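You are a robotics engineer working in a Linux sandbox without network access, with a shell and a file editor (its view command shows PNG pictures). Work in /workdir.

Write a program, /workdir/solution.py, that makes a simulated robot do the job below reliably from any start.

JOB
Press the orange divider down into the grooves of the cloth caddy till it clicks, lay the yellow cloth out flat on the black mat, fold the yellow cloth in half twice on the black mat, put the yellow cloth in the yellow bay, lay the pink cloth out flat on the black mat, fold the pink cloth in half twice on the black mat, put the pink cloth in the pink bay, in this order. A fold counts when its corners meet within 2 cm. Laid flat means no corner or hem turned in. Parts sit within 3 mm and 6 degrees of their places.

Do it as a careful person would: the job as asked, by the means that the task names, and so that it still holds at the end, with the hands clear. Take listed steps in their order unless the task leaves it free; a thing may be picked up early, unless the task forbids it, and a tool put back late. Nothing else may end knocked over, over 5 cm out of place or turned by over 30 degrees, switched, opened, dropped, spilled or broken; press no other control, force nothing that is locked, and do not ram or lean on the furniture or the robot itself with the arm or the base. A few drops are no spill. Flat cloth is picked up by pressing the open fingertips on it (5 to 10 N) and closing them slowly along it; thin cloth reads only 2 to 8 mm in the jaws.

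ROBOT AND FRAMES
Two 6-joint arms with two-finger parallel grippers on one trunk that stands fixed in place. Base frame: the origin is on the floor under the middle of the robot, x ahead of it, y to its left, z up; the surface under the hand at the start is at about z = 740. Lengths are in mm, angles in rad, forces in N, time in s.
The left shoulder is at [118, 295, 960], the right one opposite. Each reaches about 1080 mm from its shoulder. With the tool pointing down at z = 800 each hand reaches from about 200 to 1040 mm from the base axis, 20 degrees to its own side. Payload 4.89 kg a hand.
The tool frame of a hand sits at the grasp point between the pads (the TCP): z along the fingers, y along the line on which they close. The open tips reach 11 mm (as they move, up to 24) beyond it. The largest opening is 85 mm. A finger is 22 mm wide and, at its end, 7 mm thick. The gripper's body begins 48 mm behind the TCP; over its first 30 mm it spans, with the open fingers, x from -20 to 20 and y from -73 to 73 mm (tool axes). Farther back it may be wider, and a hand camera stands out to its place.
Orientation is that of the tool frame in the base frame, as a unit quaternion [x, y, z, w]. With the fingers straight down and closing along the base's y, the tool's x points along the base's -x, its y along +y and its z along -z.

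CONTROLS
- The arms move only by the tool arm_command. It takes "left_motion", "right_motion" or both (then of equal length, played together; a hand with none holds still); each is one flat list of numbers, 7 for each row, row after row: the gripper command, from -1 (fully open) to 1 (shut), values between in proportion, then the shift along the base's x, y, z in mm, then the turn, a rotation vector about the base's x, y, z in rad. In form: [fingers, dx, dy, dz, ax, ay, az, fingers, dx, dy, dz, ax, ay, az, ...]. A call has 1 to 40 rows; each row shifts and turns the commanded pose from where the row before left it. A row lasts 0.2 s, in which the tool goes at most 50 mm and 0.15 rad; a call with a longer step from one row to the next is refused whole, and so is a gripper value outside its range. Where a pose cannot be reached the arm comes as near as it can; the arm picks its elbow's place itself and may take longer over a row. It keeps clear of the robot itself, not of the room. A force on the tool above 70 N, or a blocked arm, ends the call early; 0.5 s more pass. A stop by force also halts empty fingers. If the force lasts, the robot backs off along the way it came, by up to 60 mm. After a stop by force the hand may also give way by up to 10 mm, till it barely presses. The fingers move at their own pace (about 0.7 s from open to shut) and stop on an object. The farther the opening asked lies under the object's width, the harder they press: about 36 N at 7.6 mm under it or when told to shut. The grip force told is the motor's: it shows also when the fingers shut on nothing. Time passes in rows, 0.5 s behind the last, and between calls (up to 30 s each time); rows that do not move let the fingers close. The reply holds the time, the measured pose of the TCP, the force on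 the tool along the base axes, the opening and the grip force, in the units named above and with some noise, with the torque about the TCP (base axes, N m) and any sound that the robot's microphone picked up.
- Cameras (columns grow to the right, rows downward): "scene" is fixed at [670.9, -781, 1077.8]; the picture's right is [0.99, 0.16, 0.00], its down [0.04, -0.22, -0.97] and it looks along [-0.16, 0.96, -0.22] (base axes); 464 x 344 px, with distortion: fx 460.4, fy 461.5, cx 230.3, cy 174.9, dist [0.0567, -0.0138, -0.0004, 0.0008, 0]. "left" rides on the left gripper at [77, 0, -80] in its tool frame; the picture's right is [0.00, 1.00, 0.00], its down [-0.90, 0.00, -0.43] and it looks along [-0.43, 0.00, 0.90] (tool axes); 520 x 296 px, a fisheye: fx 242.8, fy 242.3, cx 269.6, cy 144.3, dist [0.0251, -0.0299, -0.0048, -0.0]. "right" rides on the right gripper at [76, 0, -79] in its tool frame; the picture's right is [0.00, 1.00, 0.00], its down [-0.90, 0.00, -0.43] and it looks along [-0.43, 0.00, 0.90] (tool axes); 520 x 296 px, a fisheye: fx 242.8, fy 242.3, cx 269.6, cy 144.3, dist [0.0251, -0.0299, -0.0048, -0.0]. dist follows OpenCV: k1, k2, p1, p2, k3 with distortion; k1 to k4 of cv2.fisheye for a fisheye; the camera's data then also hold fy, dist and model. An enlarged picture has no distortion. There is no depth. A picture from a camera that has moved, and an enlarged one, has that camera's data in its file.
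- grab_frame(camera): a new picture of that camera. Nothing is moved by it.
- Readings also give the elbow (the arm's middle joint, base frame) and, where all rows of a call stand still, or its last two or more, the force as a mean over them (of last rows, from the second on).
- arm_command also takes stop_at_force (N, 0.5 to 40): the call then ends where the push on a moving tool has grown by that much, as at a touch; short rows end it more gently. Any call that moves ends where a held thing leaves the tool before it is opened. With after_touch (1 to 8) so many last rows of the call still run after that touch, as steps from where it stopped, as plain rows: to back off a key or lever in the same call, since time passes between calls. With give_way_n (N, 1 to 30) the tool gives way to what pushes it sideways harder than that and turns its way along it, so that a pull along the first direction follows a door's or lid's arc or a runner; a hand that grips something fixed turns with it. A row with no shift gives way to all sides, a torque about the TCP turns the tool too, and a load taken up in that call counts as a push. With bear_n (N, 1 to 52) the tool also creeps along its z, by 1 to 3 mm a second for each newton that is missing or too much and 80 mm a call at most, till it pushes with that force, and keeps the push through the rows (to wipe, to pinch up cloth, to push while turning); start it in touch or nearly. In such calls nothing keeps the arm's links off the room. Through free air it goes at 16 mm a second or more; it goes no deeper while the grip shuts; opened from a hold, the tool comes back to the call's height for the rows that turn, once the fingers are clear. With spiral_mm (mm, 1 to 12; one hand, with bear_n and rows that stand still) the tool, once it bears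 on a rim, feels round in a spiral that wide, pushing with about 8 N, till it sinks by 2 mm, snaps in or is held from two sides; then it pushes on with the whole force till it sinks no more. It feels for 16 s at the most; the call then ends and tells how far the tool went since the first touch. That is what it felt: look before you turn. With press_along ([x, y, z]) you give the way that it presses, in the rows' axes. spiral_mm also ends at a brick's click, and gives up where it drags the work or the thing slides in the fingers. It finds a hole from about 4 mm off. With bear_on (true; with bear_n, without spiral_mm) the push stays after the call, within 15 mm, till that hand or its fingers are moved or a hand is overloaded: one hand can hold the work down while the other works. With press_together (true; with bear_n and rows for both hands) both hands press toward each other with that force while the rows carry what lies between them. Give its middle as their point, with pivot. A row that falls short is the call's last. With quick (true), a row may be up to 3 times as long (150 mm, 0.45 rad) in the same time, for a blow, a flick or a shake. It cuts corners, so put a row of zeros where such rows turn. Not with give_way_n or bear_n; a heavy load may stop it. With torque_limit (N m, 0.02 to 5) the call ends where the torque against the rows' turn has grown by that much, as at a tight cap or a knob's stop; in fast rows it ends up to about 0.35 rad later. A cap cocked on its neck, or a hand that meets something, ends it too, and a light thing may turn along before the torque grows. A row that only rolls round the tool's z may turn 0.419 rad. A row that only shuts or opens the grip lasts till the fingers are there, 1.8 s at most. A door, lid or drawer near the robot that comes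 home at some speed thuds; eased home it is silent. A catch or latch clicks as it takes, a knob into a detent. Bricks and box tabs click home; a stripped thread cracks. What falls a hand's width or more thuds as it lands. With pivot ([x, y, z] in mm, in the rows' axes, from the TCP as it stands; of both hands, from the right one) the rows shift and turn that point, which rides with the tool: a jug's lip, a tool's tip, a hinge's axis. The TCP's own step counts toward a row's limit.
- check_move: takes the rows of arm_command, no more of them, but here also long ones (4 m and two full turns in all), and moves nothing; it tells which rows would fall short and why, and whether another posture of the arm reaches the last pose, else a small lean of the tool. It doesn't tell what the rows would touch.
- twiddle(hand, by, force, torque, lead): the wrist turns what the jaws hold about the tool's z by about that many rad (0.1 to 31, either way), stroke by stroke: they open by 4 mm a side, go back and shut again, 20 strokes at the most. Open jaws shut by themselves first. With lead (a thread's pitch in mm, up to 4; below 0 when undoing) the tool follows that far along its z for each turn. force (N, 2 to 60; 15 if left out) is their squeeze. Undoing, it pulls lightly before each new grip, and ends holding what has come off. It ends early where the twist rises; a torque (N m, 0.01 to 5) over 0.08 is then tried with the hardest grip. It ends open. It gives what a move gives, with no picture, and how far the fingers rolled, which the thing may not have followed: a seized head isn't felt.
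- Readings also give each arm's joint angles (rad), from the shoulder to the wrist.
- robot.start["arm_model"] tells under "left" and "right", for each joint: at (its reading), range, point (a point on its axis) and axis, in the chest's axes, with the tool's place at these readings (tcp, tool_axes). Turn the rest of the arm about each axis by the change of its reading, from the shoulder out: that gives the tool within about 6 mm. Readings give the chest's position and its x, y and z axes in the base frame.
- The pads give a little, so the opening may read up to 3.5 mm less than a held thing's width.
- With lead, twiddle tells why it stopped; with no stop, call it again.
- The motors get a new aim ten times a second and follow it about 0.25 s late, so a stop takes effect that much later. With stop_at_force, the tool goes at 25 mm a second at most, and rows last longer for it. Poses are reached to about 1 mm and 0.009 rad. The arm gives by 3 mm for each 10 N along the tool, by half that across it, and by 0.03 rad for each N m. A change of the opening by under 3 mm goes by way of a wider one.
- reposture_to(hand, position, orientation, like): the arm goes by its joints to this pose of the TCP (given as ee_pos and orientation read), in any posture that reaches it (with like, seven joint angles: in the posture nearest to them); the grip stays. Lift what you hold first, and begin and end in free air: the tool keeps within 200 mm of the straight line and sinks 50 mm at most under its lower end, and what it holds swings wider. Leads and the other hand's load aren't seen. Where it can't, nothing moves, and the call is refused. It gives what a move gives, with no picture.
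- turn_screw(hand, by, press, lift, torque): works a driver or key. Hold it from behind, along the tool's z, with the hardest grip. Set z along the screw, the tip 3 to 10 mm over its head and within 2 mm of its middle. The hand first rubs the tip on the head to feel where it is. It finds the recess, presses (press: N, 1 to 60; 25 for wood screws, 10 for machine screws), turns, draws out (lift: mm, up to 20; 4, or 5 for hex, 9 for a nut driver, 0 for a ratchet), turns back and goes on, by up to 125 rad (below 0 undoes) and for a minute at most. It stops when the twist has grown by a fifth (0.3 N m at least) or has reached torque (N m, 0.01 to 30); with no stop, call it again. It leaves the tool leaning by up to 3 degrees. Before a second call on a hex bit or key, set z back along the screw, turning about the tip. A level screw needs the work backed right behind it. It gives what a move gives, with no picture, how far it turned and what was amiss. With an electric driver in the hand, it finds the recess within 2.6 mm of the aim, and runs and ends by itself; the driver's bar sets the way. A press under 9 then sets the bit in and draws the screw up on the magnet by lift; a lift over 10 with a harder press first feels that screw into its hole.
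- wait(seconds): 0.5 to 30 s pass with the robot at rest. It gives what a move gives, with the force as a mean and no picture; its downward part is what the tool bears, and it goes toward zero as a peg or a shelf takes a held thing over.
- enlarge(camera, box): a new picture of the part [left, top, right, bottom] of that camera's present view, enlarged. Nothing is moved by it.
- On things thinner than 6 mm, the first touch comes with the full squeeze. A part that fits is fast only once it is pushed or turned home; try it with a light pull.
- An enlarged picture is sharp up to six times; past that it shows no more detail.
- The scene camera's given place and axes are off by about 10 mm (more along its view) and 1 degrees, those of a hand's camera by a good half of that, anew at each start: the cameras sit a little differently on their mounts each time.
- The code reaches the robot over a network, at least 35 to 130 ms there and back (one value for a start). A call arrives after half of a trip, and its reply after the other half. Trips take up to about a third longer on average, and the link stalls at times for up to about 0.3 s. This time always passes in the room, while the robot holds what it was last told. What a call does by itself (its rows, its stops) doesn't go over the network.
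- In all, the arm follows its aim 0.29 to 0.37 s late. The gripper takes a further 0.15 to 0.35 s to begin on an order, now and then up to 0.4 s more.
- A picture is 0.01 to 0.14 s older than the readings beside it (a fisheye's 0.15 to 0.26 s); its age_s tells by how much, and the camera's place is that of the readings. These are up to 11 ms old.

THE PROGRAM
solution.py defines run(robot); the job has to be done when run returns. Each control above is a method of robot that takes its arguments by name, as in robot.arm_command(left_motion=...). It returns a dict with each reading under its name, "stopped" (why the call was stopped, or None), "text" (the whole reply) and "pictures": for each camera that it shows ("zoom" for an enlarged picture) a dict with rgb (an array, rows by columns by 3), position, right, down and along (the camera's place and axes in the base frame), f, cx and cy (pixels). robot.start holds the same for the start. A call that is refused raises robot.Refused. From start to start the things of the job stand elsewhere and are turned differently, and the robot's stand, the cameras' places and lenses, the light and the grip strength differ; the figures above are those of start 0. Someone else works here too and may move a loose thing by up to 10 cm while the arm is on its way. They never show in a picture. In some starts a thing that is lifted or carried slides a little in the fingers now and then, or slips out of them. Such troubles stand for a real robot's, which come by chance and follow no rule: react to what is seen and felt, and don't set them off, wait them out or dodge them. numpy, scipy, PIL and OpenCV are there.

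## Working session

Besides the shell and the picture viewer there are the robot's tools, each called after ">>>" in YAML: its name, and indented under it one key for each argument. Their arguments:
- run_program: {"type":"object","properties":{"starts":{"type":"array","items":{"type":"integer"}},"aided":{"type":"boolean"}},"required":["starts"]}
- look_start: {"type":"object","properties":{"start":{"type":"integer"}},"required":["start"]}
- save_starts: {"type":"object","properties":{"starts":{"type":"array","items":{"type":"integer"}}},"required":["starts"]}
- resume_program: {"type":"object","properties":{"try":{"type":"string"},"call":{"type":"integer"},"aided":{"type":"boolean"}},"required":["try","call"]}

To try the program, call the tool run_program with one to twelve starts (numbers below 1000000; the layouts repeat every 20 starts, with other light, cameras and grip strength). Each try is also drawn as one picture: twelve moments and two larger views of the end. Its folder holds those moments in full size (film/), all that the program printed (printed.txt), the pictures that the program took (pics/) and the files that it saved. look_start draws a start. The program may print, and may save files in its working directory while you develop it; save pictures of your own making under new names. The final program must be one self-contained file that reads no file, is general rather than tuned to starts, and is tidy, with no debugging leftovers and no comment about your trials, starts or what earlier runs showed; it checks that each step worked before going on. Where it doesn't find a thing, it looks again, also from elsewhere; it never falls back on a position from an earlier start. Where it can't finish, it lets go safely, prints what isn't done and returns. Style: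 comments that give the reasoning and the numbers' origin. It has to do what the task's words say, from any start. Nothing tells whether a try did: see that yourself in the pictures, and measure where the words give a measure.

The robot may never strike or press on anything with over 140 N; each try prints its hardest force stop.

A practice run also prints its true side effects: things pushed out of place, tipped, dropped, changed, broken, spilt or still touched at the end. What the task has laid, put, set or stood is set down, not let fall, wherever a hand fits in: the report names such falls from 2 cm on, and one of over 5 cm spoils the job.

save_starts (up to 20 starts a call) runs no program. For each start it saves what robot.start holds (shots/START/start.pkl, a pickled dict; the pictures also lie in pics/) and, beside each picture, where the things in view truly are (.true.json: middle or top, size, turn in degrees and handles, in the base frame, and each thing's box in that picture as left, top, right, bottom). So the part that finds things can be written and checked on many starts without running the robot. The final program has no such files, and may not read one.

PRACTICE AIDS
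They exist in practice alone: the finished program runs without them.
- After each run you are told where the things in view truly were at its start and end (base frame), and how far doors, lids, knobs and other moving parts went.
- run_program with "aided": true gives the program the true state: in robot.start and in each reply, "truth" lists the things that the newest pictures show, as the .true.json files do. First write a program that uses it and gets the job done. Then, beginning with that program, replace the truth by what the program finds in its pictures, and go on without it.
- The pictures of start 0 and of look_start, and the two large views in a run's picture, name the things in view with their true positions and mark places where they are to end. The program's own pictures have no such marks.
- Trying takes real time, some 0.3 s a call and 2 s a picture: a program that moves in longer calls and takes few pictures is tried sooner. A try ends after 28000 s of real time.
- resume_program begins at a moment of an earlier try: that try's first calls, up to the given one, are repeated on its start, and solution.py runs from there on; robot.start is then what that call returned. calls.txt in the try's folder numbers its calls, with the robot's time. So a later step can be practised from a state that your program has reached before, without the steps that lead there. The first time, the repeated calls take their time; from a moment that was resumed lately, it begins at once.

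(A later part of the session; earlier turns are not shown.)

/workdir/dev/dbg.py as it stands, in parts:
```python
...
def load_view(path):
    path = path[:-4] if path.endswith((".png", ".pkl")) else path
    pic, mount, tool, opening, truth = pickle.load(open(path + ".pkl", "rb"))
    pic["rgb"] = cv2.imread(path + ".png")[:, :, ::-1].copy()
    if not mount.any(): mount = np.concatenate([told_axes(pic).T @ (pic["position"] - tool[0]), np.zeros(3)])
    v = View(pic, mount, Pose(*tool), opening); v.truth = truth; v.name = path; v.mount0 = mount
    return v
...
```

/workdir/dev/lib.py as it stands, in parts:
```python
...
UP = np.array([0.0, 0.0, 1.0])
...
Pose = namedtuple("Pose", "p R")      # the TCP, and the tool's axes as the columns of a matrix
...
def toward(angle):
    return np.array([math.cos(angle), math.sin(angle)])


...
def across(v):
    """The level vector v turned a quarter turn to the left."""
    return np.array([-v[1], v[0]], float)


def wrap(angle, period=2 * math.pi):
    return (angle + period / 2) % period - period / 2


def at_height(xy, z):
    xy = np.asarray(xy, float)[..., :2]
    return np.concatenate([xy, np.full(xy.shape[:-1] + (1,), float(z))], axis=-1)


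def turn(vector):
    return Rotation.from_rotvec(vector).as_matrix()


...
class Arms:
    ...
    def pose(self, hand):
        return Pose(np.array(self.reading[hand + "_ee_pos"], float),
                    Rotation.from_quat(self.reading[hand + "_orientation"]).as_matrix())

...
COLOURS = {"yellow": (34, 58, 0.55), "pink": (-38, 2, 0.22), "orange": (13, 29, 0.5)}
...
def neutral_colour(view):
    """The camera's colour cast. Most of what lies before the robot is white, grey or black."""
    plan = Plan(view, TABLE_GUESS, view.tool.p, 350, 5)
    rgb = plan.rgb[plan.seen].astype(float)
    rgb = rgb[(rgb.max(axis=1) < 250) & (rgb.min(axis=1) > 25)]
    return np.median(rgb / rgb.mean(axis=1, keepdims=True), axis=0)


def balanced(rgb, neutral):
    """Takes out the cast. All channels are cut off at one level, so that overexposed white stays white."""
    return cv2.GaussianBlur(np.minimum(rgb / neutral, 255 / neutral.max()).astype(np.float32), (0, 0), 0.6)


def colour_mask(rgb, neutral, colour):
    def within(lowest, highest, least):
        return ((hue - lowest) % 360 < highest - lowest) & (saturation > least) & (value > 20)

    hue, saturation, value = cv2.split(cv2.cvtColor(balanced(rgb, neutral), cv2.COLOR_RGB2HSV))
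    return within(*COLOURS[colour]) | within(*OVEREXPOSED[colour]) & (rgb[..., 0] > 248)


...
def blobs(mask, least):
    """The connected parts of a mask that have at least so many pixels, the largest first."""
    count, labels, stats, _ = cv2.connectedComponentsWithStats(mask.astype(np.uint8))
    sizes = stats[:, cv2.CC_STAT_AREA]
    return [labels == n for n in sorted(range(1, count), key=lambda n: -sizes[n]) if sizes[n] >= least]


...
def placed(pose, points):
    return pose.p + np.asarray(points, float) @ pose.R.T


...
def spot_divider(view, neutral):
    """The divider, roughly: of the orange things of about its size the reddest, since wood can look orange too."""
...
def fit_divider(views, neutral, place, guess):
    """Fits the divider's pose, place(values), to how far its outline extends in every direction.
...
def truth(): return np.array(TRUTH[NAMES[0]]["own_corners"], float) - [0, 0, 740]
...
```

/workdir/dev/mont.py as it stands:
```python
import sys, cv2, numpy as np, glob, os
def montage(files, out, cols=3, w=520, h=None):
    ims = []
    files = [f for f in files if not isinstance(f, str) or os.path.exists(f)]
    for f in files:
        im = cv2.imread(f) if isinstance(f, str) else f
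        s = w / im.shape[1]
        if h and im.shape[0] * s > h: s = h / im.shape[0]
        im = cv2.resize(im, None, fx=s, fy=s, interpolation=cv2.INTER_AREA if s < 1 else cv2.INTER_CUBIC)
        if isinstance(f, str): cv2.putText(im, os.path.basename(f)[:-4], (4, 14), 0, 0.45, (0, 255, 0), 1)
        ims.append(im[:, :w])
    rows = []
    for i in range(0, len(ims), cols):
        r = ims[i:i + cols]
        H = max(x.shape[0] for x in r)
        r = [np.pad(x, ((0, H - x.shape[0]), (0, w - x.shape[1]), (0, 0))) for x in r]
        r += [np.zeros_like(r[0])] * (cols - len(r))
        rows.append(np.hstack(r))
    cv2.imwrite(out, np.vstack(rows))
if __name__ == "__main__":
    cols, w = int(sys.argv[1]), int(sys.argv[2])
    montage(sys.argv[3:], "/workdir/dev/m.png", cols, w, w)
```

>>> run_program:
  starts: [500,501,502,503,504,505,506,507,508,509,510,511]
  aided: true

```text
start 500: the program ran to its end; ended at 775 s after 490 calls; force stops 0; side effects: none; picture: runs/048_start500/film.png
truly, at the start (base frame, mm): handled divider middle [620.0, -181.0, 788.0], turned 3.0 degrees; yellow cloth middle [630.0, 671.0, 755.0], its own corners [[554.0, 775.0, 747.0], [554.0, 568.0, 744.0], [705.0, 582.0, 741.0], [712.0, 776.0, 741.0]], 36% lying open; black mat top [730.0, 330.0, 740.0], turned 90.0 degrees; yellow bay top [828.0, 0.0, 744.0], turned 90.0 degrees; pink cloth middle [831.0, 671.0, 754.0], its own corners [[723.0, 769.0, 743.0], [744.0, 578.0, 741.0], [887.0, 573.0, 741.0], [900.0, 764.0, 741.0]], 37% lying open; pink bay top [632.0, 0.0, 744.0], turned 90.0 degrees; cloth caddy middle [730.0, 0.0, 760.0], turned -90.0 degrees; divider stand middle [620.0, -181.0, 751.0], turned 3.0 degrees; silicone spacer middle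 [380.0, -305.0, 749.0], turned -90.0 degrees
truly, at the end (base frame, mm): handled divider middle [731.0, 1.0, 789.0], turned 91.0 degrees; yellow cloth middle [836.0, 1.0, 748.0], its own corners [[751.0, -67.0, 745.0], [754.0, -64.0, 747.0], [754.0, -54.0, 749.0], [769.0, -65.0, 752.0]], 27% lying open; black mat top [730.0, 330.0, 740.0], turned 90.0 degrees; yellow bay top [829.0, 1.0, 744.0], turned 90.0 degrees; pink cloth middle [632.0, -2.0, 748.0], its own corners [[705.0, -74.0, 749.0], [702.0, -80.0, 748.0], [690.0, -80.0, 748.0], [709.0, -58.0, 747.0]], 28% lying open; pink bay top [633.0, 1.0, 744.0], turned 90.0 degrees; silicone spacer middle [380.0, -305.0, 749.0], turned -90.0 degrees; silicone spacer middle [392.0, -355.0, 749.0], turned -90.0 degrees; divider stand middle [620.0, -181.0, 751.0], turned 4.0 degrees; carriage plate middle [540.0, -370.0, 762.0], turned -90.0 degrees; silicone spacer middle [380.0, -405.0, 749.0], turned -90.0 degrees; silicone spacer middle [392.0, -455.0, 749.0], turned -90.0 degrees; belt clamp middle [380.0, -530.0, 749.0], turned -96.0 degrees; cloth caddy middle [731.0, 1.0, 760.0], turned -90.0 degrees
The corners of the pink cloth may lie over 2 cm apart.
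The job is done.

start 501: the program ran to its end; ended at 753 s after 464 calls; force stops 0; side effects: none; picture: runs/048_start501/film.png
truly, at the start (base frame, mm): handled divider middle [673.0, -190.0, 788.0], turned 20.0 degrees; yellow cloth middle [630.0, 671.0, 755.0], its own corners [[554.0, 775.0, 747.0], [554.0, 568.0, 744.0], [705.0, 582.0, 741.0], [712.0, 776.0, 741.0]], 36% lying open; black mat top [730.0, 330.0, 740.0], turned 90.0 degrees; yellow bay top [828.0, 0.0, 744.0], turned 90.0 degrees; pink cloth middle [831.0, 671.0, 754.0], its own corners [[723.0, 769.0, 743.0], [744.0, 578.0, 741.0], [887.0, 573.0, 741.0], [900.0, 764.0, 741.0]], 37% lying open; pink bay top [632.0, 0.0, 744.0], turned 90.0 degrees; cloth caddy middle [730.0, 0.0, 760.0], turned -90.0 degrees; divider stand middle [673.0, -190.0, 751.0], turned 20.0 degrees; silicone spacer middle [380.0, -305.0, 749.0], turned -90.0 degrees
truly, at the end (base frame, mm): handled divider middle [731.0, 1.0, 789.0], turned 90.0 degrees; yellow cloth middle [827.0, -4.0, 749.0], its own corners [[744.0, -73.0, 745.0], [749.0, -72.0, 755.0], [747.0, -61.0, 755.0], [763.0, -71.0, 757.0]], 26% lying open; black mat top [730.0, 330.0, 740.0], turned 90.0 degrees; yellow bay top [829.0, 1.0, 744.0], turned 90.0 degrees; pink cloth middle [629.0, 1.0, 748.0], its own corners [[699.0, -81.0, 745.0], [691.0, -82.0, 747.0], [684.0, -81.0, 749.0], [695.0, -68.0, 754.0]], 27% lying open; pink bay top [633.0, 1.0, 744.0], turned 90.0 degrees; silicone spacer middle [380.0, -305.0, 749.0], turned -90.0 degrees; silicone spacer middle [392.0, -355.0, 749.0], turned -90.0 degrees; carriage plate middle [540.0, -370.0, 762.0], turned -90.0 degrees; silicone spacer middle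 [380.0, -405.0, 749.0], turned -90.0 degrees; divider stand middle [673.0, -190.0, 751.0], turned 20.0 degrees; silicone spacer middle [392.0, -455.0, 749.0], turned -90.0 degrees; belt clamp middle [380.0, -530.0, 749.0], turned -96.0 degrees; cloth caddy middle [731.0, 1.0, 760.0], turned -90.0 degrees
The corners of the yellow cloth may lie over 2 cm apart.
The corners of the pink cloth may lie over 2 cm apart.
The job is done.

start 502: the program ran to its end; ended at 431 s after 259 calls; force stops 0; side effects: none; picture: runs/048_start502/film.png
truly, at the start (base frame, mm): handled divider middle [620.0, -191.0, 788.0], turned 12.0 degrees; yellow cloth middle [630.0, 671.0, 755.0], its own corners [[554.0, 775.0, 747.0], [554.0, 568.0, 744.0], [705.0, 582.0, 741.0], [712.0, 776.0, 741.0]], 36% lying open; black mat top [730.0, 330.0, 740.0], turned 90.0 degrees; yellow bay top [828.0, 0.0, 744.0], turned 90.0 degrees; pink cloth middle [831.0, 671.0, 754.0], its own corners [[723.0, 769.0, 743.0], [744.0, 578.0, 741.0], [887.0, 573.0, 741.0], [900.0, 764.0, 741.0]], 37% lying open; pink bay top [632.0, 0.0, 744.0], turned 90.0 degrees; cloth caddy middle [730.0, 0.0, 760.0], turned -90.0 degrees; divider stand middle [620.0, -191.0, 751.0], turned 12.0 degrees
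truly, at the end (base frame, mm): handled divider middle [730.0, 1.0, 789.0], turned 90.0 degrees; yellow cloth middle [742.0, 357.0, 762.0], its own corners [[707.0, 314.0, 741.0], [701.0, 314.0, 750.0], [697.0, 319.0, 754.0], [716.0, 307.0, 755.0]], 13% lying open; black mat top [730.0, 330.0, 740.0], turned 90.0 degrees; yellow bay top [828.0, 1.0, 744.0], turned 90.0 degrees; pink cloth middle [831.0, 670.0, 754.0], its own corners [[723.0, 769.0, 743.0], [747.0, 572.0, 741.0], [887.0, 573.0, 741.0], [900.0, 764.0, 741.0]], 38% lying open; pink bay top [632.0, 0.0, 744.0], turned 90.0 degrees; silicone spacer middle [380.0, -305.0, 749.0], turned -90.0 degrees; silicone spacer middle [392.0, -355.0, 749.0], turned -90.0 degrees; divider stand middle [620.0, -190.0, 751.0], turned 13.0 degrees; carriage plate middle [540.0, -370.0, 762.0], turned -90.0 degrees; silicone spacer middle [380.0, -405.0, 749.0], turned -90.0 degrees; silicone spacer middle [392.0, -455.0, 749.0], turned -90.0 degrees; belt clamp middle [380.0, -530.0, 749.0], turned -96.0 degrees; cloth caddy middle [730.0, 1.0, 760.0], turned -90.0 degrees
The corners of the yellow cloth may lie over 2 cm apart.
Stopped because a corner has slipped out of the jaws. Not done: folding the yellow cloth and putting it away; folding the pink cloth and putting it away.

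start 503: the program ran to its end; ended at 105 s after 82 calls; force stops 0; side effects: none; picture: runs/048_start503/film.png
truly, at the start (base frame, mm): handled divider middle [780.0, -194.0, 788.0], turned 11.0 degrees; yellow cloth middle [630.0, 671.0, 755.0], its own corners [[554.0, 775.0, 747.0], [553.0, 568.0, 744.0], [705.0, 582.0, 741.0], [712.0, 776.0, 741.0]], 36% lying open; black mat top [730.0, 330.0, 740.0], turned 90.0 degrees; yellow bay top [828.0, 0.0, 744.0], turned 90.0 degrees; pink cloth middle [831.0, 671.0, 754.0], its own corners [[723.0, 769.0, 743.0], [744.0, 579.0, 741.0], [886.0, 574.0, 741.0], [900.0, 764.0, 741.0]], 37% lying open; pink bay top [632.0, 0.0, 744.0], turned 90.0 degrees; cloth caddy middle [730.0, 0.0, 760.0], turned -90.0 degrees; divider stand middle [780.0, -194.0, 751.0], turned 11.0 degrees
truly, at the end (base frame, mm): handled divider middle [780.0, -194.0, 788.0], turned 11.0 degrees; yellow cloth middle [630.0, 671.0, 755.0], its own corners [[554.0, 775.0, 747.0], [553.0, 568.0, 744.0], [705.0, 582.0, 741.0], [712.0, 776.0, 741.0]], 36% lying open; black mat top [730.0, 330.0, 740.0], turned 90.0 degrees; yellow bay top [828.0, 0.0, 744.0], turned 90.0 degrees; pink cloth middle [831.0, 671.0, 754.0], its own corners [[723.0, 769.0, 743.0], [744.0, 579.0, 741.0], [886.0, 574.0, 741.0], [900.0, 764.0, 741.0]], 37% lying open; pink bay top [632.0, 0.0, 744.0], turned 90.0 degrees; silicone spacer middle [380.0, -305.0, 749.0], turned -90.0 degrees; silicone spacer middle [392.0, -355.0, 749.0], turned -90.0 degrees; carriage plate middle [540.0, -370.0, 762.0], turned -90.0 degrees; silicone spacer middle [380.0, -405.0, 749.0], turned -90.0 degrees; silicone spacer middle [392.0, -455.0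, 749.0], turned -90.0 degrees; belt clamp middle [380.0, -530.0, 749.0], turned -96.0 degrees; divider stand middle [780.0, -194.0, 751.0], turned 11.0 degrees; cloth caddy middle [730.0, 0.0, 760.0], turned -90.0 degrees
Stopped because the divider is not where it was seen. Not done: pressing the divider home; folding the yellow cloth and putting it away; folding the pink cloth and putting it away.

start 504: the program ran to its end; ended at 817 s after 514 calls; force stops 0; side effects: none; picture: runs/048_start504/film.png
truly, at the start (base frame, mm): handled divider middle [726.0, -195.0, 788.0], turned -13.0 degrees; yellow cloth middle [630.0, 671.0, 755.0], its own corners [[554.0, 775.0, 747.0], [554.0, 568.0, 744.0], [705.0, 582.0, 741.0], [712.0, 776.0, 741.0]], 36% lying open; black mat top [730.0, 330.0, 740.0], turned 90.0 degrees; yellow bay top [828.0, 0.0, 744.0], turned 90.0 degrees; pink cloth middle [831.0, 671.0, 754.0], its own corners [[723.0, 769.0, 743.0], [744.0, 578.0, 741.0], [887.0, 573.0, 741.0], [900.0, 764.0, 741.0]], 37% lying open; pink bay top [632.0, 0.0, 744.0], turned 90.0 degrees; cloth caddy middle [730.0, 0.0, 760.0], turned -90.0 degrees
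truly, at the end (base frame, mm): handled divider middle [730.0, 0.0, 789.0], turned 90.0 degrees; yellow cloth middle [828.0, -1.0, 748.0], its own corners [[749.0, -69.0, 745.0], [745.0, -65.0, 746.0], [744.0, -57.0, 748.0], [761.0, -68.0, 753.0]], 27% lying open; black mat top [730.0, 330.0, 740.0], turned 90.0 degrees; yellow bay top [828.0, 0.0, 744.0], turned 90.0 degrees; pink cloth middle [629.0, -3.0, 748.0], its own corners [[710.0, -76.0, 749.0], [706.0, -75.0, 750.0], [690.0, -76.0, 755.0], [703.0, -58.0, 751.0]], 27% lying open; pink bay top [632.0, 0.0, 744.0], turned 90.0 degrees; silicone spacer middle [380.0, -305.0, 749.0], turned -90.0 degrees; silicone spacer middle [392.0, -355.0, 749.0], turned -90.0 degrees; carriage plate middle [540.0, -370.0, 762.0], turned -90.0 degrees; silicone spacer middle [380.0, -405.0, 749.0], turned -90.0 degrees; silicone spacer middle [392.0, -455.0, 749.0], turned -90.0 degrees; divider stand middle [726.0, -195.0, 751.0], turned -13.0 degrees; belt clamp middle [380.0, -530.0, 749.0], turned -96.0 degrees; cloth caddy middle [730.0, 0.0, 760.0], turned -90.0 degrees
The corners of the yellow cloth may lie over 2 cm apart.
The job is done.

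start 505: the program ran to its end; ended at 823 s after 555 calls; force stops 0; side effects: none; picture: runs/048_start505/film.png
truly, at the start (base frame, mm): handled divider middle [632.0, -184.0, 788.0], turned 22.0 degrees; yellow cloth middle [630.0, 671.0, 755.0], its own corners [[554.0, 775.0, 747.0], [554.0, 568.0, 744.0], [705.0, 582.0, 741.0], [712.0, 776.0, 741.0]], 36% lying open; black mat top [730.0, 330.0, 740.0], turned 90.0 degrees; yellow bay top [828.0, 0.0, 744.0], turned 90.0 degrees; pink cloth middle [831.0, 671.0, 754.0], its own corners [[723.0, 769.0, 743.0], [744.0, 578.0, 741.0], [887.0, 573.0, 741.0], [900.0, 764.0, 741.0]], 37% lying open; pink bay top [632.0, 0.0, 744.0], turned 90.0 degrees; cloth caddy middle [730.0, 0.0, 760.0], turned -90.0 degrees; divider stand middle [632.0, -184.0, 751.0], turned 22.0 degrees
truly, at the end (base frame, mm): handled divider middle [732.0, 0.0, 789.0], turned 90.0 degrees; yellow cloth middle [819.0, -19.0, 752.0], its own corners [[735.0, -72.0, 745.0], [742.0, -89.0, 750.0], [739.0, -80.0, 755.0], [753.0, -88.0, 759.0]], 22% lying open; black mat top [730.0, 330.0, 740.0], turned 90.0 degrees; yellow bay top [830.0, 0.0, 744.0], turned 90.0 degrees; pink cloth middle [639.0, -2.0, 748.0], its own corners [[701.0, -92.0, 745.0], [697.0, -89.0, 747.0], [688.0, -85.0, 750.0], [702.0, -71.0, 751.0]], 27% lying open; pink bay top [634.0, 0.0, 744.0], turned 90.0 degrees; silicone spacer middle [380.0, -305.0, 749.0], turned -90.0 degrees; silicone spacer middle [392.0, -355.0, 749.0], turned -90.0 degrees; carriage plate middle [540.0, -370.0, 762.0], turned -90.0 degrees; carriage rest middle [540.0, -370.0, 747.0], turned -90.0 degrees; divider stand middle [632.0, -183.0, 751.0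], turned 22.0 degrees; silicone spacer middle [380.0, -405.0, 749.0], turned -90.0 degrees; silicone spacer middle [392.0, -455.0, 749.0], turned -90.0 degrees; belt clamp middle [380.0, -530.0, 749.0], turned -96.0 degrees; cloth caddy middle [732.0, 0.0, 760.0], turned -90.0 degrees
The corners of the yellow cloth may lie over 2 cm apart.
The corners of the pink cloth may lie over 2 cm apart.
The job is done.

start 506: the program ran to its end; ended at 793 s after 519 calls; force stops 0; side effects: none; picture: runs/048_start506/film.png
truly, at the start (base frame, mm): handled divider middle [607.0, -171.0, 788.0], turned -6.0 degrees; yellow cloth middle [630.0, 671.0, 755.0], its own corners [[554.0, 775.0, 747.0], [554.0, 568.0, 744.0], [705.0, 582.0, 741.0], [712.0, 776.0, 741.0]], 36% lying open; black mat top [730.0, 330.0, 740.0], turned 90.0 degrees; yellow bay top [828.0, 0.0, 744.0], turned 90.0 degrees; pink cloth middle [831.0, 671.0, 754.0], its own corners [[723.0, 769.0, 743.0], [744.0, 578.0, 741.0], [887.0, 573.0, 741.0], [900.0, 764.0, 741.0]], 37% lying open; pink bay top [632.0, 0.0, 744.0], turned 90.0 degrees; cloth caddy middle [730.0, 0.0, 760.0], turned -90.0 degrees; divider stand middle [607.0, -171.0, 751.0], turned -6.0 degrees
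truly, at the end (base frame, mm): handled divider middle [730.0, -1.0, 789.0], turned 90.0 degrees; yellow cloth middle [826.0, 5.0, 751.0], its own corners [[752.0, -65.0, 745.0], [751.0, -65.0, 748.0], [750.0, -58.0, 749.0], [767.0, -75.0, 748.0]], 26% lying open; black mat top [730.0, 330.0, 740.0], turned 90.0 degrees; yellow bay top [828.0, -1.0, 744.0], turned 90.0 degrees; pink cloth middle [607.0, 58.0, 762.0], its own corners [[687.0, -70.0, 752.0], [710.0, -59.0, 745.0], [538.0, 99.0, 741.0], [532.0, 96.0, 741.0]], 33% lying open; pink bay top [632.0, -1.0, 744.0], turned 90.0 degrees; silicone spacer middle [380.0, -305.0, 749.0], turned -90.0 degrees; silicone spacer middle [392.0, -355.0, 749.0], turned -90.0 degrees; divider stand middle [607.0, -171.0, 751.0], turned -6.0 degrees; carriage plate middle [540.0, -370.0, 762.0], turned -90.0 degrees; silicone spacer middle [380.0, -405.0, 749.0], turned -90.0 degrees; silicone spacer middle [392.0, -455.0, 749.0], turned -90.0 degrees; belt clamp middle [380.0, -530.0, 749.0], turned -96.0 degrees; cloth caddy middle [730.0, -1.0, 760.0], turned -90.0 degrees
The corners of the yellow cloth may lie over 2 cm apart.
Stopped because the pink cloth hangs over the rim. Not done: folding the pink cloth and putting it away.

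start 507: the program ran to its end; ended at 799 s after 518 calls; force stops 0; side effects: none; picture: runs/048_start507/film.png
truly, at the start (base frame, mm): handled divider middle [612.0, -170.0, 788.0], turned 1.0 degrees; yellow cloth middle [630.0, 671.0, 755.0], its own corners [[554.0, 775.0, 747.0], [554.0, 568.0, 744.0], [705.0, 582.0, 741.0], [712.0, 776.0, 741.0]], 36% lying open; black mat top [730.0, 330.0, 740.0], turned 90.0 degrees; yellow bay top [828.0, 0.0, 744.0], turned 90.0 degrees; pink cloth middle [831.0, 671.0, 754.0], its own corners [[723.0, 769.0, 743.0], [744.0, 578.0, 741.0], [887.0, 573.0, 741.0], [900.0, 764.0, 741.0]], 37% lying open; pink bay top [632.0, 0.0, 744.0], turned 90.0 degrees; divider stand middle [612.0, -170.0, 751.0], turned 1.0 degrees; cloth caddy middle [730.0, 0.0, 760.0], turned -90.0 degrees; silicone spacer middle [380.0, -305.0, 749.0], turned -90.0 degrees
truly, at the end (base frame, mm): handled divider middle [730.0, 1.0, 789.0], turned 90.0 degrees; yellow cloth middle [831.0, 8.0, 749.0], its own corners [[758.0, -70.0, 749.0], [751.0, -54.0, 750.0], [753.0, -55.0, 752.0], [770.0, -68.0, 753.0]], 28% lying open; black mat top [730.0, 330.0, 740.0], turned 90.0 degrees; yellow bay top [828.0, 1.0, 744.0], turned 90.0 degrees; pink cloth middle [619.0, -1.0, 748.0], its own corners [[705.0, -69.0, 748.0], [701.0, -72.0, 748.0], [684.0, -72.0, 749.0], [701.0, -31.0, 747.0]], 28% lying open; pink bay top [632.0, 2.0, 744.0], turned 90.0 degrees; silicone spacer middle [380.0, -305.0, 749.0], turned -90.0 degrees; silicone spacer middle [392.0, -355.0, 749.0], turned -90.0 degrees; divider stand middle [612.0, -170.0, 751.0], turned 1.0 degrees; carriage plate middle [540.0, -370.0, 762.0],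 turned -90.0 degrees; carriage rest middle [540.0, -370.0, 747.0], turned -90.0 degrees; silicone spacer middle [380.0, -405.0, 749.0], turned -90.0 degrees; silicone spacer middle [392.0, -455.0, 749.0], turned -90.0 degrees; belt clamp middle [380.0, -530.0, 749.0], turned -96.0 degrees; cloth caddy middle [730.0, 1.0, 760.0], turned -90.0 degrees
The corners of the yellow cloth may lie over 2 cm apart.
The job is done.

start 508: the program ran to its end; ended at 783 s after 481 calls; force stops 0; side effects: none; picture: runs/048_start508/film.png
truly, at the start (base frame, mm): handled divider middle [648.0, -204.0, 788.0], turned -6.0 degrees; yellow cloth middle [630.0, 671.0, 755.0], its own corners [[554.0, 775.0, 747.0], [554.0, 568.0, 744.0], [705.0, 582.0, 741.0], [712.0, 776.0, 741.0]], 36% lying open; black mat top [730.0, 330.0, 740.0], turned 90.0 degrees; yellow bay top [828.0, 0.0, 744.0], turned 90.0 degrees; pink cloth middle [831.0, 671.0, 754.0], its own corners [[723.0, 769.0, 743.0], [744.0, 578.0, 741.0], [887.0, 573.0, 741.0], [900.0, 764.0, 741.0]], 37% lying open; pink bay top [632.0, 0.0, 744.0], turned 90.0 degrees; cloth caddy middle [730.0, 0.0, 760.0], turned -90.0 degrees; divider stand middle [648.0, -204.0, 751.0], turned -6.0 degrees
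truly, at the end (base frame, mm): handled divider middle [731.0, 0.0, 789.0], turned 90.0 degrees; yellow cloth middle [823.0, -2.0, 749.0], its own corners [[748.0, -76.0, 747.0], [734.0, -54.0, 746.0], [735.0, -45.0, 750.0], [751.0, -63.0, 752.0]], 29% lying open; black mat top [730.0, 330.0, 740.0], turned 90.0 degrees; yellow bay top [829.0, 0.0, 744.0], turned 90.0 degrees; pink cloth middle [630.0, -1.0, 748.0], its own corners [[707.0, -77.0, 745.0], [704.0, -74.0, 747.0], [688.0, -76.0, 755.0], [703.0, -58.0, 753.0]], 27% lying open; pink bay top [633.0, 0.0, 744.0], turned 90.0 degrees; silicone spacer middle [380.0, -305.0, 749.0], turned -90.0 degrees; silicone spacer middle [392.0, -355.0, 749.0], turned -90.0 degrees; carriage plate middle [540.0, -370.0, 762.0], turned -90.0 degrees; carriage rest middle [540.0, -370.0, 747.0], turned -90.0 degrees; silicone spacer middle [380.0, -405.0, 749.0], turned -90.0 degrees; divider stand middle [648.0, -204.0, 751.0], turned -6.0 degrees; silicone spacer middle [392.0, -455.0, 749.0], turned -90.0 degrees; belt clamp middle [380.0, -530.0, 749.0], turned -96.0 degrees; cloth caddy middle [731.0, 0.0, 760.0], turned -90.0 degrees
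The corners of the yellow cloth may lie over 2 cm apart.
The job is done.

start 509: the program ran to its end; ended at 712 s after 470 calls; force stops 0; side effects: none; picture: runs/048_start509/film.png
truly, at the start (base frame, mm): handled divider middle [644.0, -168.0, 788.0], turned -18.0 degrees; yellow cloth middle [630.0, 671.0, 755.0], its own corners [[554.0, 775.0, 747.0], [554.0, 568.0, 744.0], [705.0, 582.0, 741.0], [712.0, 776.0, 741.0]], 36% lying open; black mat top [730.0, 330.0, 740.0], turned 90.0 degrees; yellow bay top [828.0, 0.0, 744.0], turned 90.0 degrees; pink cloth middle [831.0, 671.0, 754.0], its own corners [[723.0, 769.0, 743.0], [744.0, 578.0, 741.0], [887.0, 573.0, 741.0], [900.0, 764.0, 741.0]], 37% lying open; pink bay top [632.0, 0.0, 744.0], turned 90.0 degrees; cloth caddy middle [730.0, 0.0, 760.0], turned -90.0 degrees; divider stand middle [644.0, -168.0, 751.0], turned -18.0 degrees
truly, at the end (base frame, mm): handled divider middle [731.0, 0.0, 789.0], turned 90.0 degrees; yellow cloth middle [829.0, 5.0, 748.0], its own corners [[756.0, -74.0, 749.0], [755.0, -71.0, 749.0], [755.0, -55.0, 751.0], [770.0, -67.0, 752.0]], 28% lying open; black mat top [730.0, 330.0, 740.0], turned 90.0 degrees; yellow bay top [829.0, 0.0, 744.0], turned 90.0 degrees; pink cloth middle [587.0, 247.0, 745.0], its own corners [[649.0, 333.0, 741.0], [658.0, 322.0, 741.0], [659.0, 316.0, 743.0], [650.0, 320.0, 748.0]], 26% lying open; pink bay top [633.0, 0.0, 744.0], turned 90.0 degrees; silicone spacer middle [380.0, -305.0, 749.0], turned -90.0 degrees; silicone spacer middle [392.0, -355.0, 749.0], turned -90.0 degrees; carriage plate middle [540.0, -370.0, 762.0], turned -90.0 degrees; carriage rest middle [540.0, -370.0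, 747.0], turned -90.0 degrees; silicone spacer middle [380.0, -405.0, 749.0], turned -90.0 degrees; divider stand middle [644.0, -168.0, 751.0], turned -18.0 degrees; silicone spacer middle [392.0, -455.0, 749.0], turned -90.0 degrees; belt clamp middle [380.0, -530.0, 749.0], turned -96.0 degrees; cloth caddy middle [731.0, 0.0, 760.0], turned -90.0 degrees
Stopped because the cloth is not in the hand. Not done: folding the pink cloth and putting it away.

start 510: the program ran to its end; ended at 816 s after 537 calls; force stops 0; side effects: none; picture: runs/048_start510/film.png
truly, at the start (base frame, mm): handled divider middle [707.0, -206.0, 788.0], turned -4.0 degrees; yellow cloth middle [630.0, 671.0, 755.0], its own corners [[554.0, 775.0, 747.0], [554.0, 568.0, 744.0], [705.0, 582.0, 741.0], [712.0, 776.0, 741.0]], 36% lying open; black mat top [730.0, 330.0, 740.0], turned 90.0 degrees; yellow bay top [828.0, 0.0, 744.0], turned 90.0 degrees; pink cloth middle [831.0, 671.0, 754.0], its own corners [[723.0, 769.0, 743.0], [744.0, 578.0, 741.0], [887.0, 573.0, 741.0], [900.0, 764.0, 741.0]], 37% lying open; pink bay top [632.0, 0.0, 744.0], turned 90.0 degrees; cloth caddy middle [730.0, 0.0, 760.0], turned -90.0 degrees; divider stand middle [707.0, -206.0, 751.0], turned -4.0 degrees; silicone spacer middle [380.0, -305.0, 749.0], turned -90.0 degrees
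truly, at the end (base frame, mm): handled divider middle [731.0, 1.0, 789.0], turned 90.0 degrees; yellow cloth middle [829.0, 1.0, 750.0], its own corners [[749.0, -71.0, 745.0], [747.0, -62.0, 748.0], [748.0, -58.0, 750.0], [762.0, -65.0, 753.0]], 27% lying open; black mat top [730.0, 330.0, 740.0], turned 90.0 degrees; yellow bay top [829.0, 1.0, 744.0], turned 90.0 degrees; pink cloth middle [634.0, -4.0, 750.0], its own corners [[710.0, -64.0, 745.0], [698.0, -75.0, 746.0], [690.0, -82.0, 747.0], [702.0, -72.0, 755.0]], 26% lying open; pink bay top [633.0, 1.0, 744.0], turned 90.0 degrees; silicone spacer middle [380.0, -305.0, 749.0], turned -90.0 degrees; silicone spacer middle [392.0, -355.0, 749.0], turned -90.0 degrees; carriage plate middle [540.0, -370.0, 762.0], turned -90.0 degrees; silicone spacer middle [380.0, -405.0, 749.0], turned -90.0 degrees; silicone spacer middle [392.0, -455.0, 749.0], turned -90.0 degrees; divider stand middle [707.0, -205.0, 751.0], turned -4.0 degrees; belt clamp middle [380.0, -530.0, 749.0], turned -96.0 degrees; cloth caddy middle [731.0, 1.0, 760.0], turned -90.0 degrees
The corners of the pink cloth may lie over 2 cm apart.
The job is done.

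start 511: the program ran to its end; ended at 729 s after 481 calls; force stops 0; side effects: none; picture: runs/048_start511/film.png
truly, at the start (base frame, mm): handled divider middle [750.0, -177.0, 788.0], turned -26.0 degrees; yellow cloth middle [630.0, 671.0, 755.0], its own corners [[554.0, 775.0, 747.0], [554.0, 568.0, 744.0], [705.0, 582.0, 741.0], [712.0, 776.0, 741.0]], 36% lying open; black mat top [730.0, 330.0, 740.0], turned 90.0 degrees; yellow bay top [828.0, 0.0, 744.0], turned 90.0 degrees; pink cloth middle [831.0, 671.0, 754.0], its own corners [[723.0, 769.0, 743.0], [744.0, 578.0, 741.0], [887.0, 573.0, 741.0], [900.0, 764.0, 741.0]], 37% lying open; pink bay top [632.0, 0.0, 744.0], turned 90.0 degrees; cloth caddy middle [730.0, 0.0, 760.0], turned -90.0 degrees; divider stand middle [750.0, -177.0, 751.0], turned -26.0 degrees; silicone spacer middle [380.0, -305.0, 749.0], turned -90.0 degrees
truly, at the end (base frame, mm): handled divider middle [731.0, 0.0, 789.0], turned 90.0 degrees; yellow cloth middle [823.0, 4.0, 748.0], its own corners [[746.0, -67.0, 745.0], [743.0, -64.0, 745.0], [742.0, -50.0, 748.0], [755.0, -63.0, 752.0]], 27% lying open; black mat top [730.0, 330.0, 740.0], turned 90.0 degrees; yellow bay top [829.0, 0.0, 744.0], turned 90.0 degrees; pink cloth middle [634.0, -5.0, 748.0], its own corners [[709.0, -87.0, 747.0], [704.0, -85.0, 749.0], [686.0, -84.0, 749.0], [701.0, -68.0, 752.0]], 27% lying open; pink bay top [633.0, 0.0, 744.0], turned 90.0 degrees; silicone spacer middle [380.0, -305.0, 749.0], turned -90.0 degrees; silicone spacer middle [392.0, -355.0, 749.0], turned -90.0 degrees; carriage plate middle [540.0, -370.0, 762.0], turned -90.0 degrees; carriage rest middle [540.0, -370.0, 747.0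], turned -90.0 degrees; silicone spacer middle [380.0, -405.0, 749.0], turned -90.0 degrees; silicone spacer middle [392.0, -455.0, 749.0], turned -90.0 degrees; divider stand middle [750.0, -177.0, 751.0], turned -26.0 degrees; belt clamp middle [380.0, -530.0, 749.0], turned -96.0 degrees; cloth caddy middle [731.0, 0.0, 760.0], turned -90.0 degrees
The corners of the yellow cloth may lie over 2 cm apart.
The job is done.
```

```bash
cd /workdir/dev; python3 ana.py 048 all f1:c f2:EGL re:RL bay:c
```

```text
500 E3G1L0R64cy 4.0/3.9 4.0/4.1 7.8/4.4 5.1 fan 10 f2=18 re=24 bay=19 lost-1
500 E0G0L2R40cp 3.8/4.3 10.5/6.4 4.7 fan 30 f2=14 re=37 bay=29
501 E0G1L2R40cy 4.3/3.3 4.5/3.0 3.6/3.3 3.8 fan 31 f2=15 re=35 bay=23 lost-3
501 E3G0L0R64cp 3.3/4.3 4.1/3.6 5.0 fan 31 f2=12 re=33 bay=18
502 E3G0L2R64cy 3.2/4.4 6.2/4.4 4.9 fan 28 f2=13 re=29 TROUBLE a corner has slipped out of the jaws
504 E0G0L2R40cy 3.7/3.7 10.5/5.9 3.6 fan 33 f2=18 re=36 bay=21
504 E3G1L0R64cp 3.7/4.7 4.2/3.8 3.4/4.4 3.9 fan 6 f2=10 re=23 bay=23 lost-4
505 E0G0L0R64cy 3.7/3.5 4.9/3.5 4.5 fan 26 f2=15 re=26 bay=28
505 E3G1L2R40cp 3.5/3.7 5.0/4.8 3.4/4.0 6.3 fan 30 f2=16 re=33 bay=22 lost2
506 E3G0L0R40cy 4.4/5.6 11.5/7.8 4.9 fan 47 f2=12 re=45 bay=24
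506 E0G1L2R64cp 4.3/4.1 3.6/4.0 7.3/4.2 4.0 fan 10 f2=12 re=26 lost-2 TROUBLE the pink cloth hangs over the rim
507 E3G1L0R40cy 4.0/4.9 3.5/3.5 9.9/6.2 4.4 fan 27 f2=16 re=33 bay=24 lost-3
507 E0G0L2R64cp 5.0/3.6 3.7/6.3 4.2 fan 10 f2=19 re=44 bay=44
508 E3G1L2R40cy 3.4/3.1 4.3/3.4 9.9/6.3 3.9 fan 35 f2=18 re=42 bay=34 lost3
508 E0G0L0R64cp 4.4/3.6 5.2/4.2 4.5 fan 10 f2=18 re=25 bay=24
509 E0G1L2R64cy 4.8/5.5 4.1/5.2 3.7/9.4 3.7 fan 6 f2=16 re=24 bay=19 lost1
509 E3G0L0R40cp 4.1/3.6 0.2/4.0 fan f2=18 TROUBLE the cloth is not in the hand
510 E3G0L2R64cy 4.5/3.6 6.8/5.4 4.2 fan 14 f2=19 re=23 bay=16
510 E0G1L0R40cp 4.2/4.0 5.1/4.0 4.7/6.4 5.4 fan 31 f2=18 re=34 bay=27 lost14
511 E0G0L0R40cy 3.4/4.2 4.3/5.9 5.2 fan 40 f2=19 re=28 bay=19
511 E3G1L2R64cp 3.5/5.1 3.5/3.8 3.9/4.8 6.0 fan 7 f2=12 re=25 bay=23 lost3
f1 cp 10 [-3.  7.  2. -3.  2.  2.] 
f1 cy 11 [-2.  8.  6. -1.  1.  1.] 
f2 E0 10 [-3.9  7.9  1.   2.6 -0.2  3.   3.1 -6.9  4.  -1.9 -0.2  6. ] S 16.5 [18, 18, 18, 19, 19]
f2 E3 11 [-3.5  8.   1.   2.2 -0.2  3.   3.  -6.   4.  -0.8 -1.2  6. ] S 14.8 [16, 18, 18, 18, 19]
f2 G0 11 [-4.   7.8  1.   2.2 -0.2  3.   3.2 -6.   4.  -2.  -1.2  6. ] S 16.2 [18, 18, 19, 19, 19]
f2 G1 10 [-3.1  8.   1.   2.  -0.1  3.   2.9 -6.1  4.  -1.4 -1.1  6. ] S 14.9 [16, 16, 18, 18, 18]
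f2 L0 10 [-3.9  7.9  1.   2.2 -0.9  2.5  3.4 -5.8  3.5 -0.9 -1.2  6. ] S 15.5 [18, 18, 18, 18, 19]
f2 L2 11 [-3.5  8.   1.   2.8 -0.2  3.   3.  -7.   4.  -2.  -1.   6. ] S 15.7 [16, 18, 18, 19, 19]
re R40 9 [  0.5   8.2   1.    8.5  -3.2   3.    9.5 -11.5   4.  -20.8   6.8   4. ] S 36.0 [35, 36, 37, 42, 45]
re R64 11 [  4.5   8.8   1.    8.2   0.    4.    4.5  -9.8   5.  -16.    2.5   5. ] S 27.4 [26, 26, 29, 33, 44]
re L0 9 [  3.5   7.8   1.    8.   -2.    5.    7.2  -9.2   5.  -16.5   4.5   5. ] S 30.0 [28, 33, 33, 34, 45]
re L2 11 [  2.8  10.    1.    8.8  -0.2   3.    5.8 -11.8   5.  -17.2   3.2   5. ] S 32.2 [35, 36, 37, 42, 44]
bay cp 8 [  8.5   1.9   2.    4.9  -3.    3.5  -4.5 -12.1   5.   -6.7  10.5   7.5] S 26.2 [23, 24, 27, 29, 44]
bay cy 10 [ 6.3  2.7  1.   3.2 -2.1  4.  -2.6 -8.8  6.  -5.1 10.1  8.5] S 22.7 [23, 24, 24, 28, 34]
```

```bash
cd /workdir/dev; grep -v "^    #\|TRUE" ../runs/048_start503/log.txt | tail -17 | tr '\n' ' '; python3 - <<'EOF'
import glob
from mont import montage
montage(sorted(glob.glob('/workdir/runs/048_start503/v/*.png'))[12:15], 'm.png', 3, 480, 400)
EOF
```

```text
    view v/010_r     view v/011_r     view v/012_r     view v/013_r     view v/014_r     view v/015_r     view v/016_r TROUBLE the divider does not stand upright     view v/017_r     view v/018_r     view v/019_r     view v/020_r TROUBLE the divider does not stand upright     view v/021_r     view v/022_r     view v/023_r TROUBLE the divider is not where it was seen 
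```

View /workdir/dev/m.png

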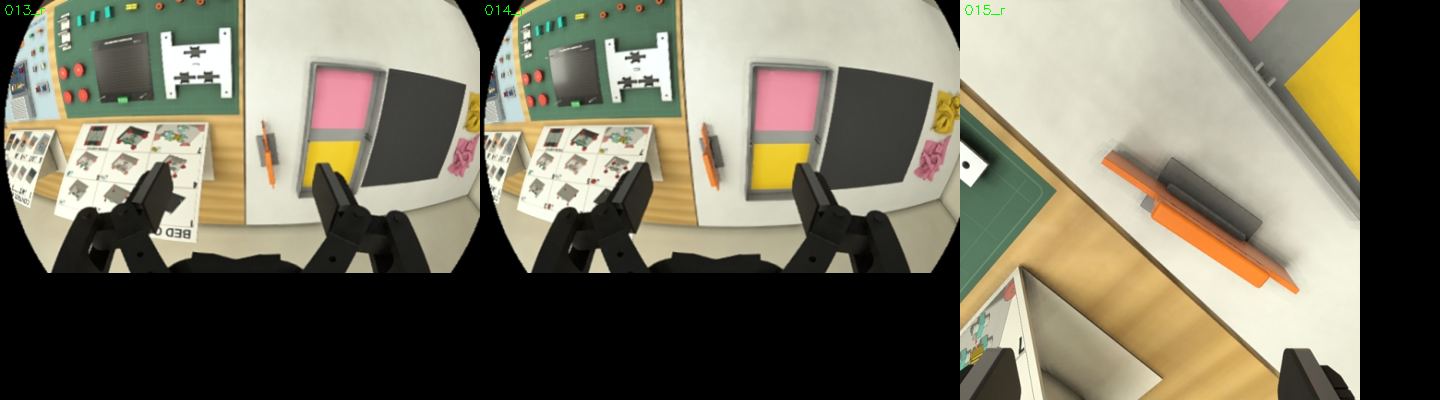

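```bash
cd /workdir/dev; cat src/*.py dbg.py > lib.py; cat > t45.py <<'EOF'
from lib import *
d = '/workdir/runs/048_start503/v/'
n = neutral_colour(load_view(d + '002_r')); print(n)
T = []
for k in (15, 16, 22, 23):
    v = load_view(d + f'{k:03d}_r'); m = colour_mask(v.rgb, n, 'orange'); im = v.rgb[:, :, ::-1].copy(); im[m] = (255, 0, 0)
    T.append(cv2.resize(im, (380, 380)))
    hsv = cv2.cvtColor(balanced(v.rgb, n), cv2.COLOR_RGB2HSV)
    for b in blobs(m, 200)[:3]: print(k, b.sum(), np.percentile(hsv[b], [5, 50, 95], axis=0).T.round(2).tolist())
cv2.imwrite('m.png', np.hstack(T))
EOF
python3 t45.py
```

```text
[1.03030303 1.0273224  0.94134897]
15 7735 [[17.89, 23.94, 26.22], [0.52, 0.74, 0.81], [117.15, 230.75, 247.39]]
16 5206 [[21.6, 25.1, 25.98], [0.58, 0.79, 0.82], [168.31, 222.98, 237.21]]
22 1175 [[19.43, 20.47, 22.13], [0.62, 0.68, 0.79], [56.9, 122.13, 140.64]]
```

View /workdir/dev/m.png

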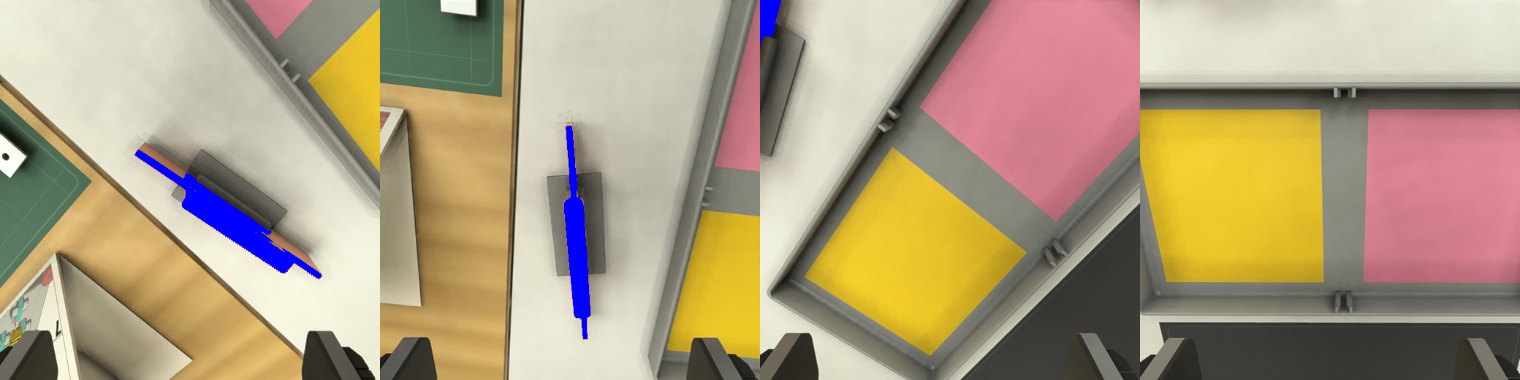

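```bash
cd /workdir/dev; cat > t46.py <<'EOF'
from lib import *
import lib, glob, sys
from multiprocessing import Pool
lib.log = lambda *a: None
def one(d):
    out = []
    P = sorted(glob.glob(d + '/v/*_r.pkl'))[:14]
    if len(P) < 8: return out
    Vs = [load_view(p) for p in P]; n = neutral_colour(Vs[0])
    t = Vs[-1].truth.get('handled divider'); t = next((v.truth['handled divider'] for v in Vs if 'handled divider' in v.truth), None)
    if t is None: return out
    c = np.array(t['centre'][:2]); yaw = math.radians(t['yaw'])
    for sat in (0.5, 0.42, 0.35):
        COLOURS['orange'] = (13, 29, sat)
        for i, v in enumerate(Vs):
            if v.picture.get('model') == 'fisheye' and abs(v.tool.p[2] - 1180) < 8 and np.linalg.norm(np.array(v.truth['handled divider']['centre'][:2]) - c) < 5:
                r = spot_divider(v, n)
                out.append(('spot', sat, d[-12:], -1 if r is None else np.linalg.norm(r[0] - c), abs(v.tool.p[1] + 250) < 9))
                if r is not None and i > 3 and i + 2 < len(Vs) and all(w.picture.get('model') != 'fisheye' for w in Vs[i + 1:i + 3]) and np.linalg.norm(r[0] - c) < 40:
                    try: pose, miss = fit_divider(Vs[i + 1:i + 3], n, lambda x: Pose(at_height(x, 744), turn(x[2] * UP)), [*r[0], wrap(r[1], math.pi)])
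                    except Trouble: continue
                    out.append(('fit', sat, d[-12:], miss, (pose.p[:2] - c) @ toward(yaw), (pose.p[:2] - c) @ across(toward(yaw))))
    return out
if __name__ == '__main__':
    D = [d for d in sorted(glob.glob('/workdir/runs/0*')) if int(d.split('/')[-1][:3]) >= 37]
    R = sum(Pool(4).map(one, D), [])
    for sat in (0.5, 0.42, 0.35):
        s = [r for r in R if r[:2] == ('spot', sat)]; f = [r for r in R if r[:2] == ('fit', sat)]
        print(sat, 'spot', len(s), 'none', sum(r[3] < 0 for r in s), 'wrong', [(r[2], int(r[3])) for r in s if r[3] > 40])
        A = np.array([r[3:] for r in f]); print('  fit', len(f), 'miss', np.percentile(A[:, 0], [50, 90, 98, 100]).round(2), 'err', A[:, 1:].mean(0).round(2), A[:, 1:].std(0).round(2), np.abs(A[:, 1:]).max(0).round(2))
EOF
nproc; time python3 t46.py
```

```text
2
0.5 spot 137 none 2 wrong [('047_start483', 620), ('048_start503', 42), ('048_start503', 44), ('048_start503', 177)]
  fit 59 miss [0.7  0.88 0.99 1.08] err [0.17 0.28] [0.37 0.36] [0.99 0.91]
0.42 spot 137 none 0 wrong [('048_start503', 46), ('048_start503', 48), ('048_start503', 177)]
  fit 59 miss [0.49 0.62 0.73 0.89] err [0.1  0.27] [0.35 0.38] [0.86 0.94]
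0.35 spot 137 none 0 wrong [('048_start503', 41), ('048_start503', 48), ('048_start503', 49)]
  fit 59 miss [0.35 0.46 0.59 0.7 ] err [0.05 0.3 ] [0.37 0.37] [0.89 0.95]
real	0m42.656s
user	1m9.257s
sys	0m7.726s
```

```bash
cd /workdir/dev; cat > t47.py <<'EOF'
from lib import *
import lib, glob, sys
lib.log = lambda *a: None
R = {}
for d in sorted(glob.glob('/workdir/runs/04[23478]*') + glob.glob('/workdir/runs/037*') + glob.glob('/workdir/runs/040*')):
    P = sorted(glob.glob(d + '/v/*_l.pkl'))[:9]
    if not P: continue
    n = neutral_colour(load_view(P[0]))
    for p in P[6:]:
        v = load_view(p); t = v.truth.get('handled divider')
        if t and t['centre'][2] > 830 and v.picture.get('model') != 'fisheye':
            pose = Pose(np.array(t['centre']) - [0, 0, 44], turn(math.radians(t['yaw']) * UP))
            for sat in (0.5, 0.35):
                COLOURS['orange'] = (13, 29, sat)
                f, miss = fit_divider([v], n, lambda x: Pose(placed(pose, [x[0], 0, x[1]]), pose.R @ turn([0, x[2], 0])), [0., 0, 0])
                R.setdefault(sat, []).append([miss, *(f.p - pose.p)[1:], abs(math.degrees(math.asin(f.R[2, 0]))) - abs(t.get('tilt') or 0)])
            break
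for sat, A in R.items():
    A = np.array(A); print(sat, len(A), A.mean(0).round(2), A.std(0).round(2), np.abs(A).max(0).round(2))
d = '/workdir/runs/048_start503/v/'; n = neutral_colour(load_view(d + '002_r'))
for ks in ((15, 16), (19, 20)): print(fit_divider([load_view(d + f'{k:03d}_r') for k in ks], n, lambda x: Pose(at_height(x, 744), turn(x[2] * UP)), [820, -190, .2]))
EOF
python3 t47.py | cut -c1-150
```

```text
0.5 47 [0.55 0.23 0.24 0.08] [0.15 0.45 0.56 0.52] [0.85 1.15 1.77 1.  ]
0.35 47 [0.36 0.32 0.4  0.13] [0.07 0.45 0.55 0.48] [0.55 1.24 1.78 0.9 ]
(Pose(p=array([ 792.64153837, -192.59207943,  744.        ]), R=array([[ 0.98591013, -0.16727586,  0.        ],
       [ 0.16727586,  0.98591013,  0.        ],
       [ 0.        ,  0.        ,  1.        ]])), np.float64(6.541757016154452))
(Pose(p=array([ 780.78327385, -193.84770894,  744.        ]), R=array([[ 0.98084405, -0.19479464,  0.        ],
       [ 0.19479464,  0.98084405,  0.        ],
       [ 0.        ,  0.        ,  1.        ]])), np.float64(0.6593729310280004))
```

```bash
cd /workdir/dev; cat > t45.py <<'EOF'
from lib import *
d = '/workdir/runs/048_start503/v/'
n = neutral_colour(load_view(d + '002_r'))
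for sat in (.5, .42, .35):
    COLOURS['orange'] = (13, 29, sat)
    for k in (15, 16):
        v = load_view(d + f'{k:03d}_r'); mask = colour_mask(v.rgb, n, 'orange')
        print(sat, k, [(int((b & mask).sum()), np.argwhere(b).min(0).tolist(), np.argwhere(b).max(0).tolist()) for b in blobs(ndimage.binary_dilation(ndimage.binary_opening(mask), iterations=3), 200)])
    for g in ([820, -190, .2], [800, -190, .2], [780, -194, .2], [740, -194, .2]):
        p, m = fit_divider([load_view(d + f'{k:03d}_r') for k in (15, 16)], n, lambda x: Pose(at_height(x, 744), turn(x[2] * UP)), g); print(g, p.p.round(1), round(m, 2))
EOF
python3 t45.py
```

```text
0.5 15 [(7735, [202, 182], [384, 442])]
0.5 16 [(5206, [169, 249], [466, 290])]
[820, -190, 0.2] [ 781.1 -194.1  744. ] 1.47
[800, -190, 0.2] [ 781.1 -194.1  744. ] 1.47
[780, -194, 0.2] [ 781.1 -194.1  744. ] 1.47
[740, -194, 0.2] [ 781.1 -194.1  744. ] 1.47
0.42 15 [(8939, [201, 181], [384, 443])]
0.42 16 [(5468, [168, 248], [467, 290])]
[820, -190, 0.2] [ 781.  -194.1  744. ] 1.11
[800, -190, 0.2] [ 781.  -194.1  744. ] 1.11
[780, -194, 0.2] [ 781.  -194.1  744. ] 1.11
[740, -194, 0.2] [ 781.  -194.1  744. ] 1.11
0.35 15 [(9815, [195, 181], [384, 443])]
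0.35 16 [(5682, [168, 248], [467, 291])]
[820, -190, 0.2] [ 792.6 -192.6  744. ] 6.54
[800, -190, 0.2] [ 780.8 -194.   744. ] 0.65
[780, -194, 0.2] [ 780.8 -194.   744. ] 0.65
[740, -194, 0.2] [ 780.8 -194.   744. ] 0.65
```

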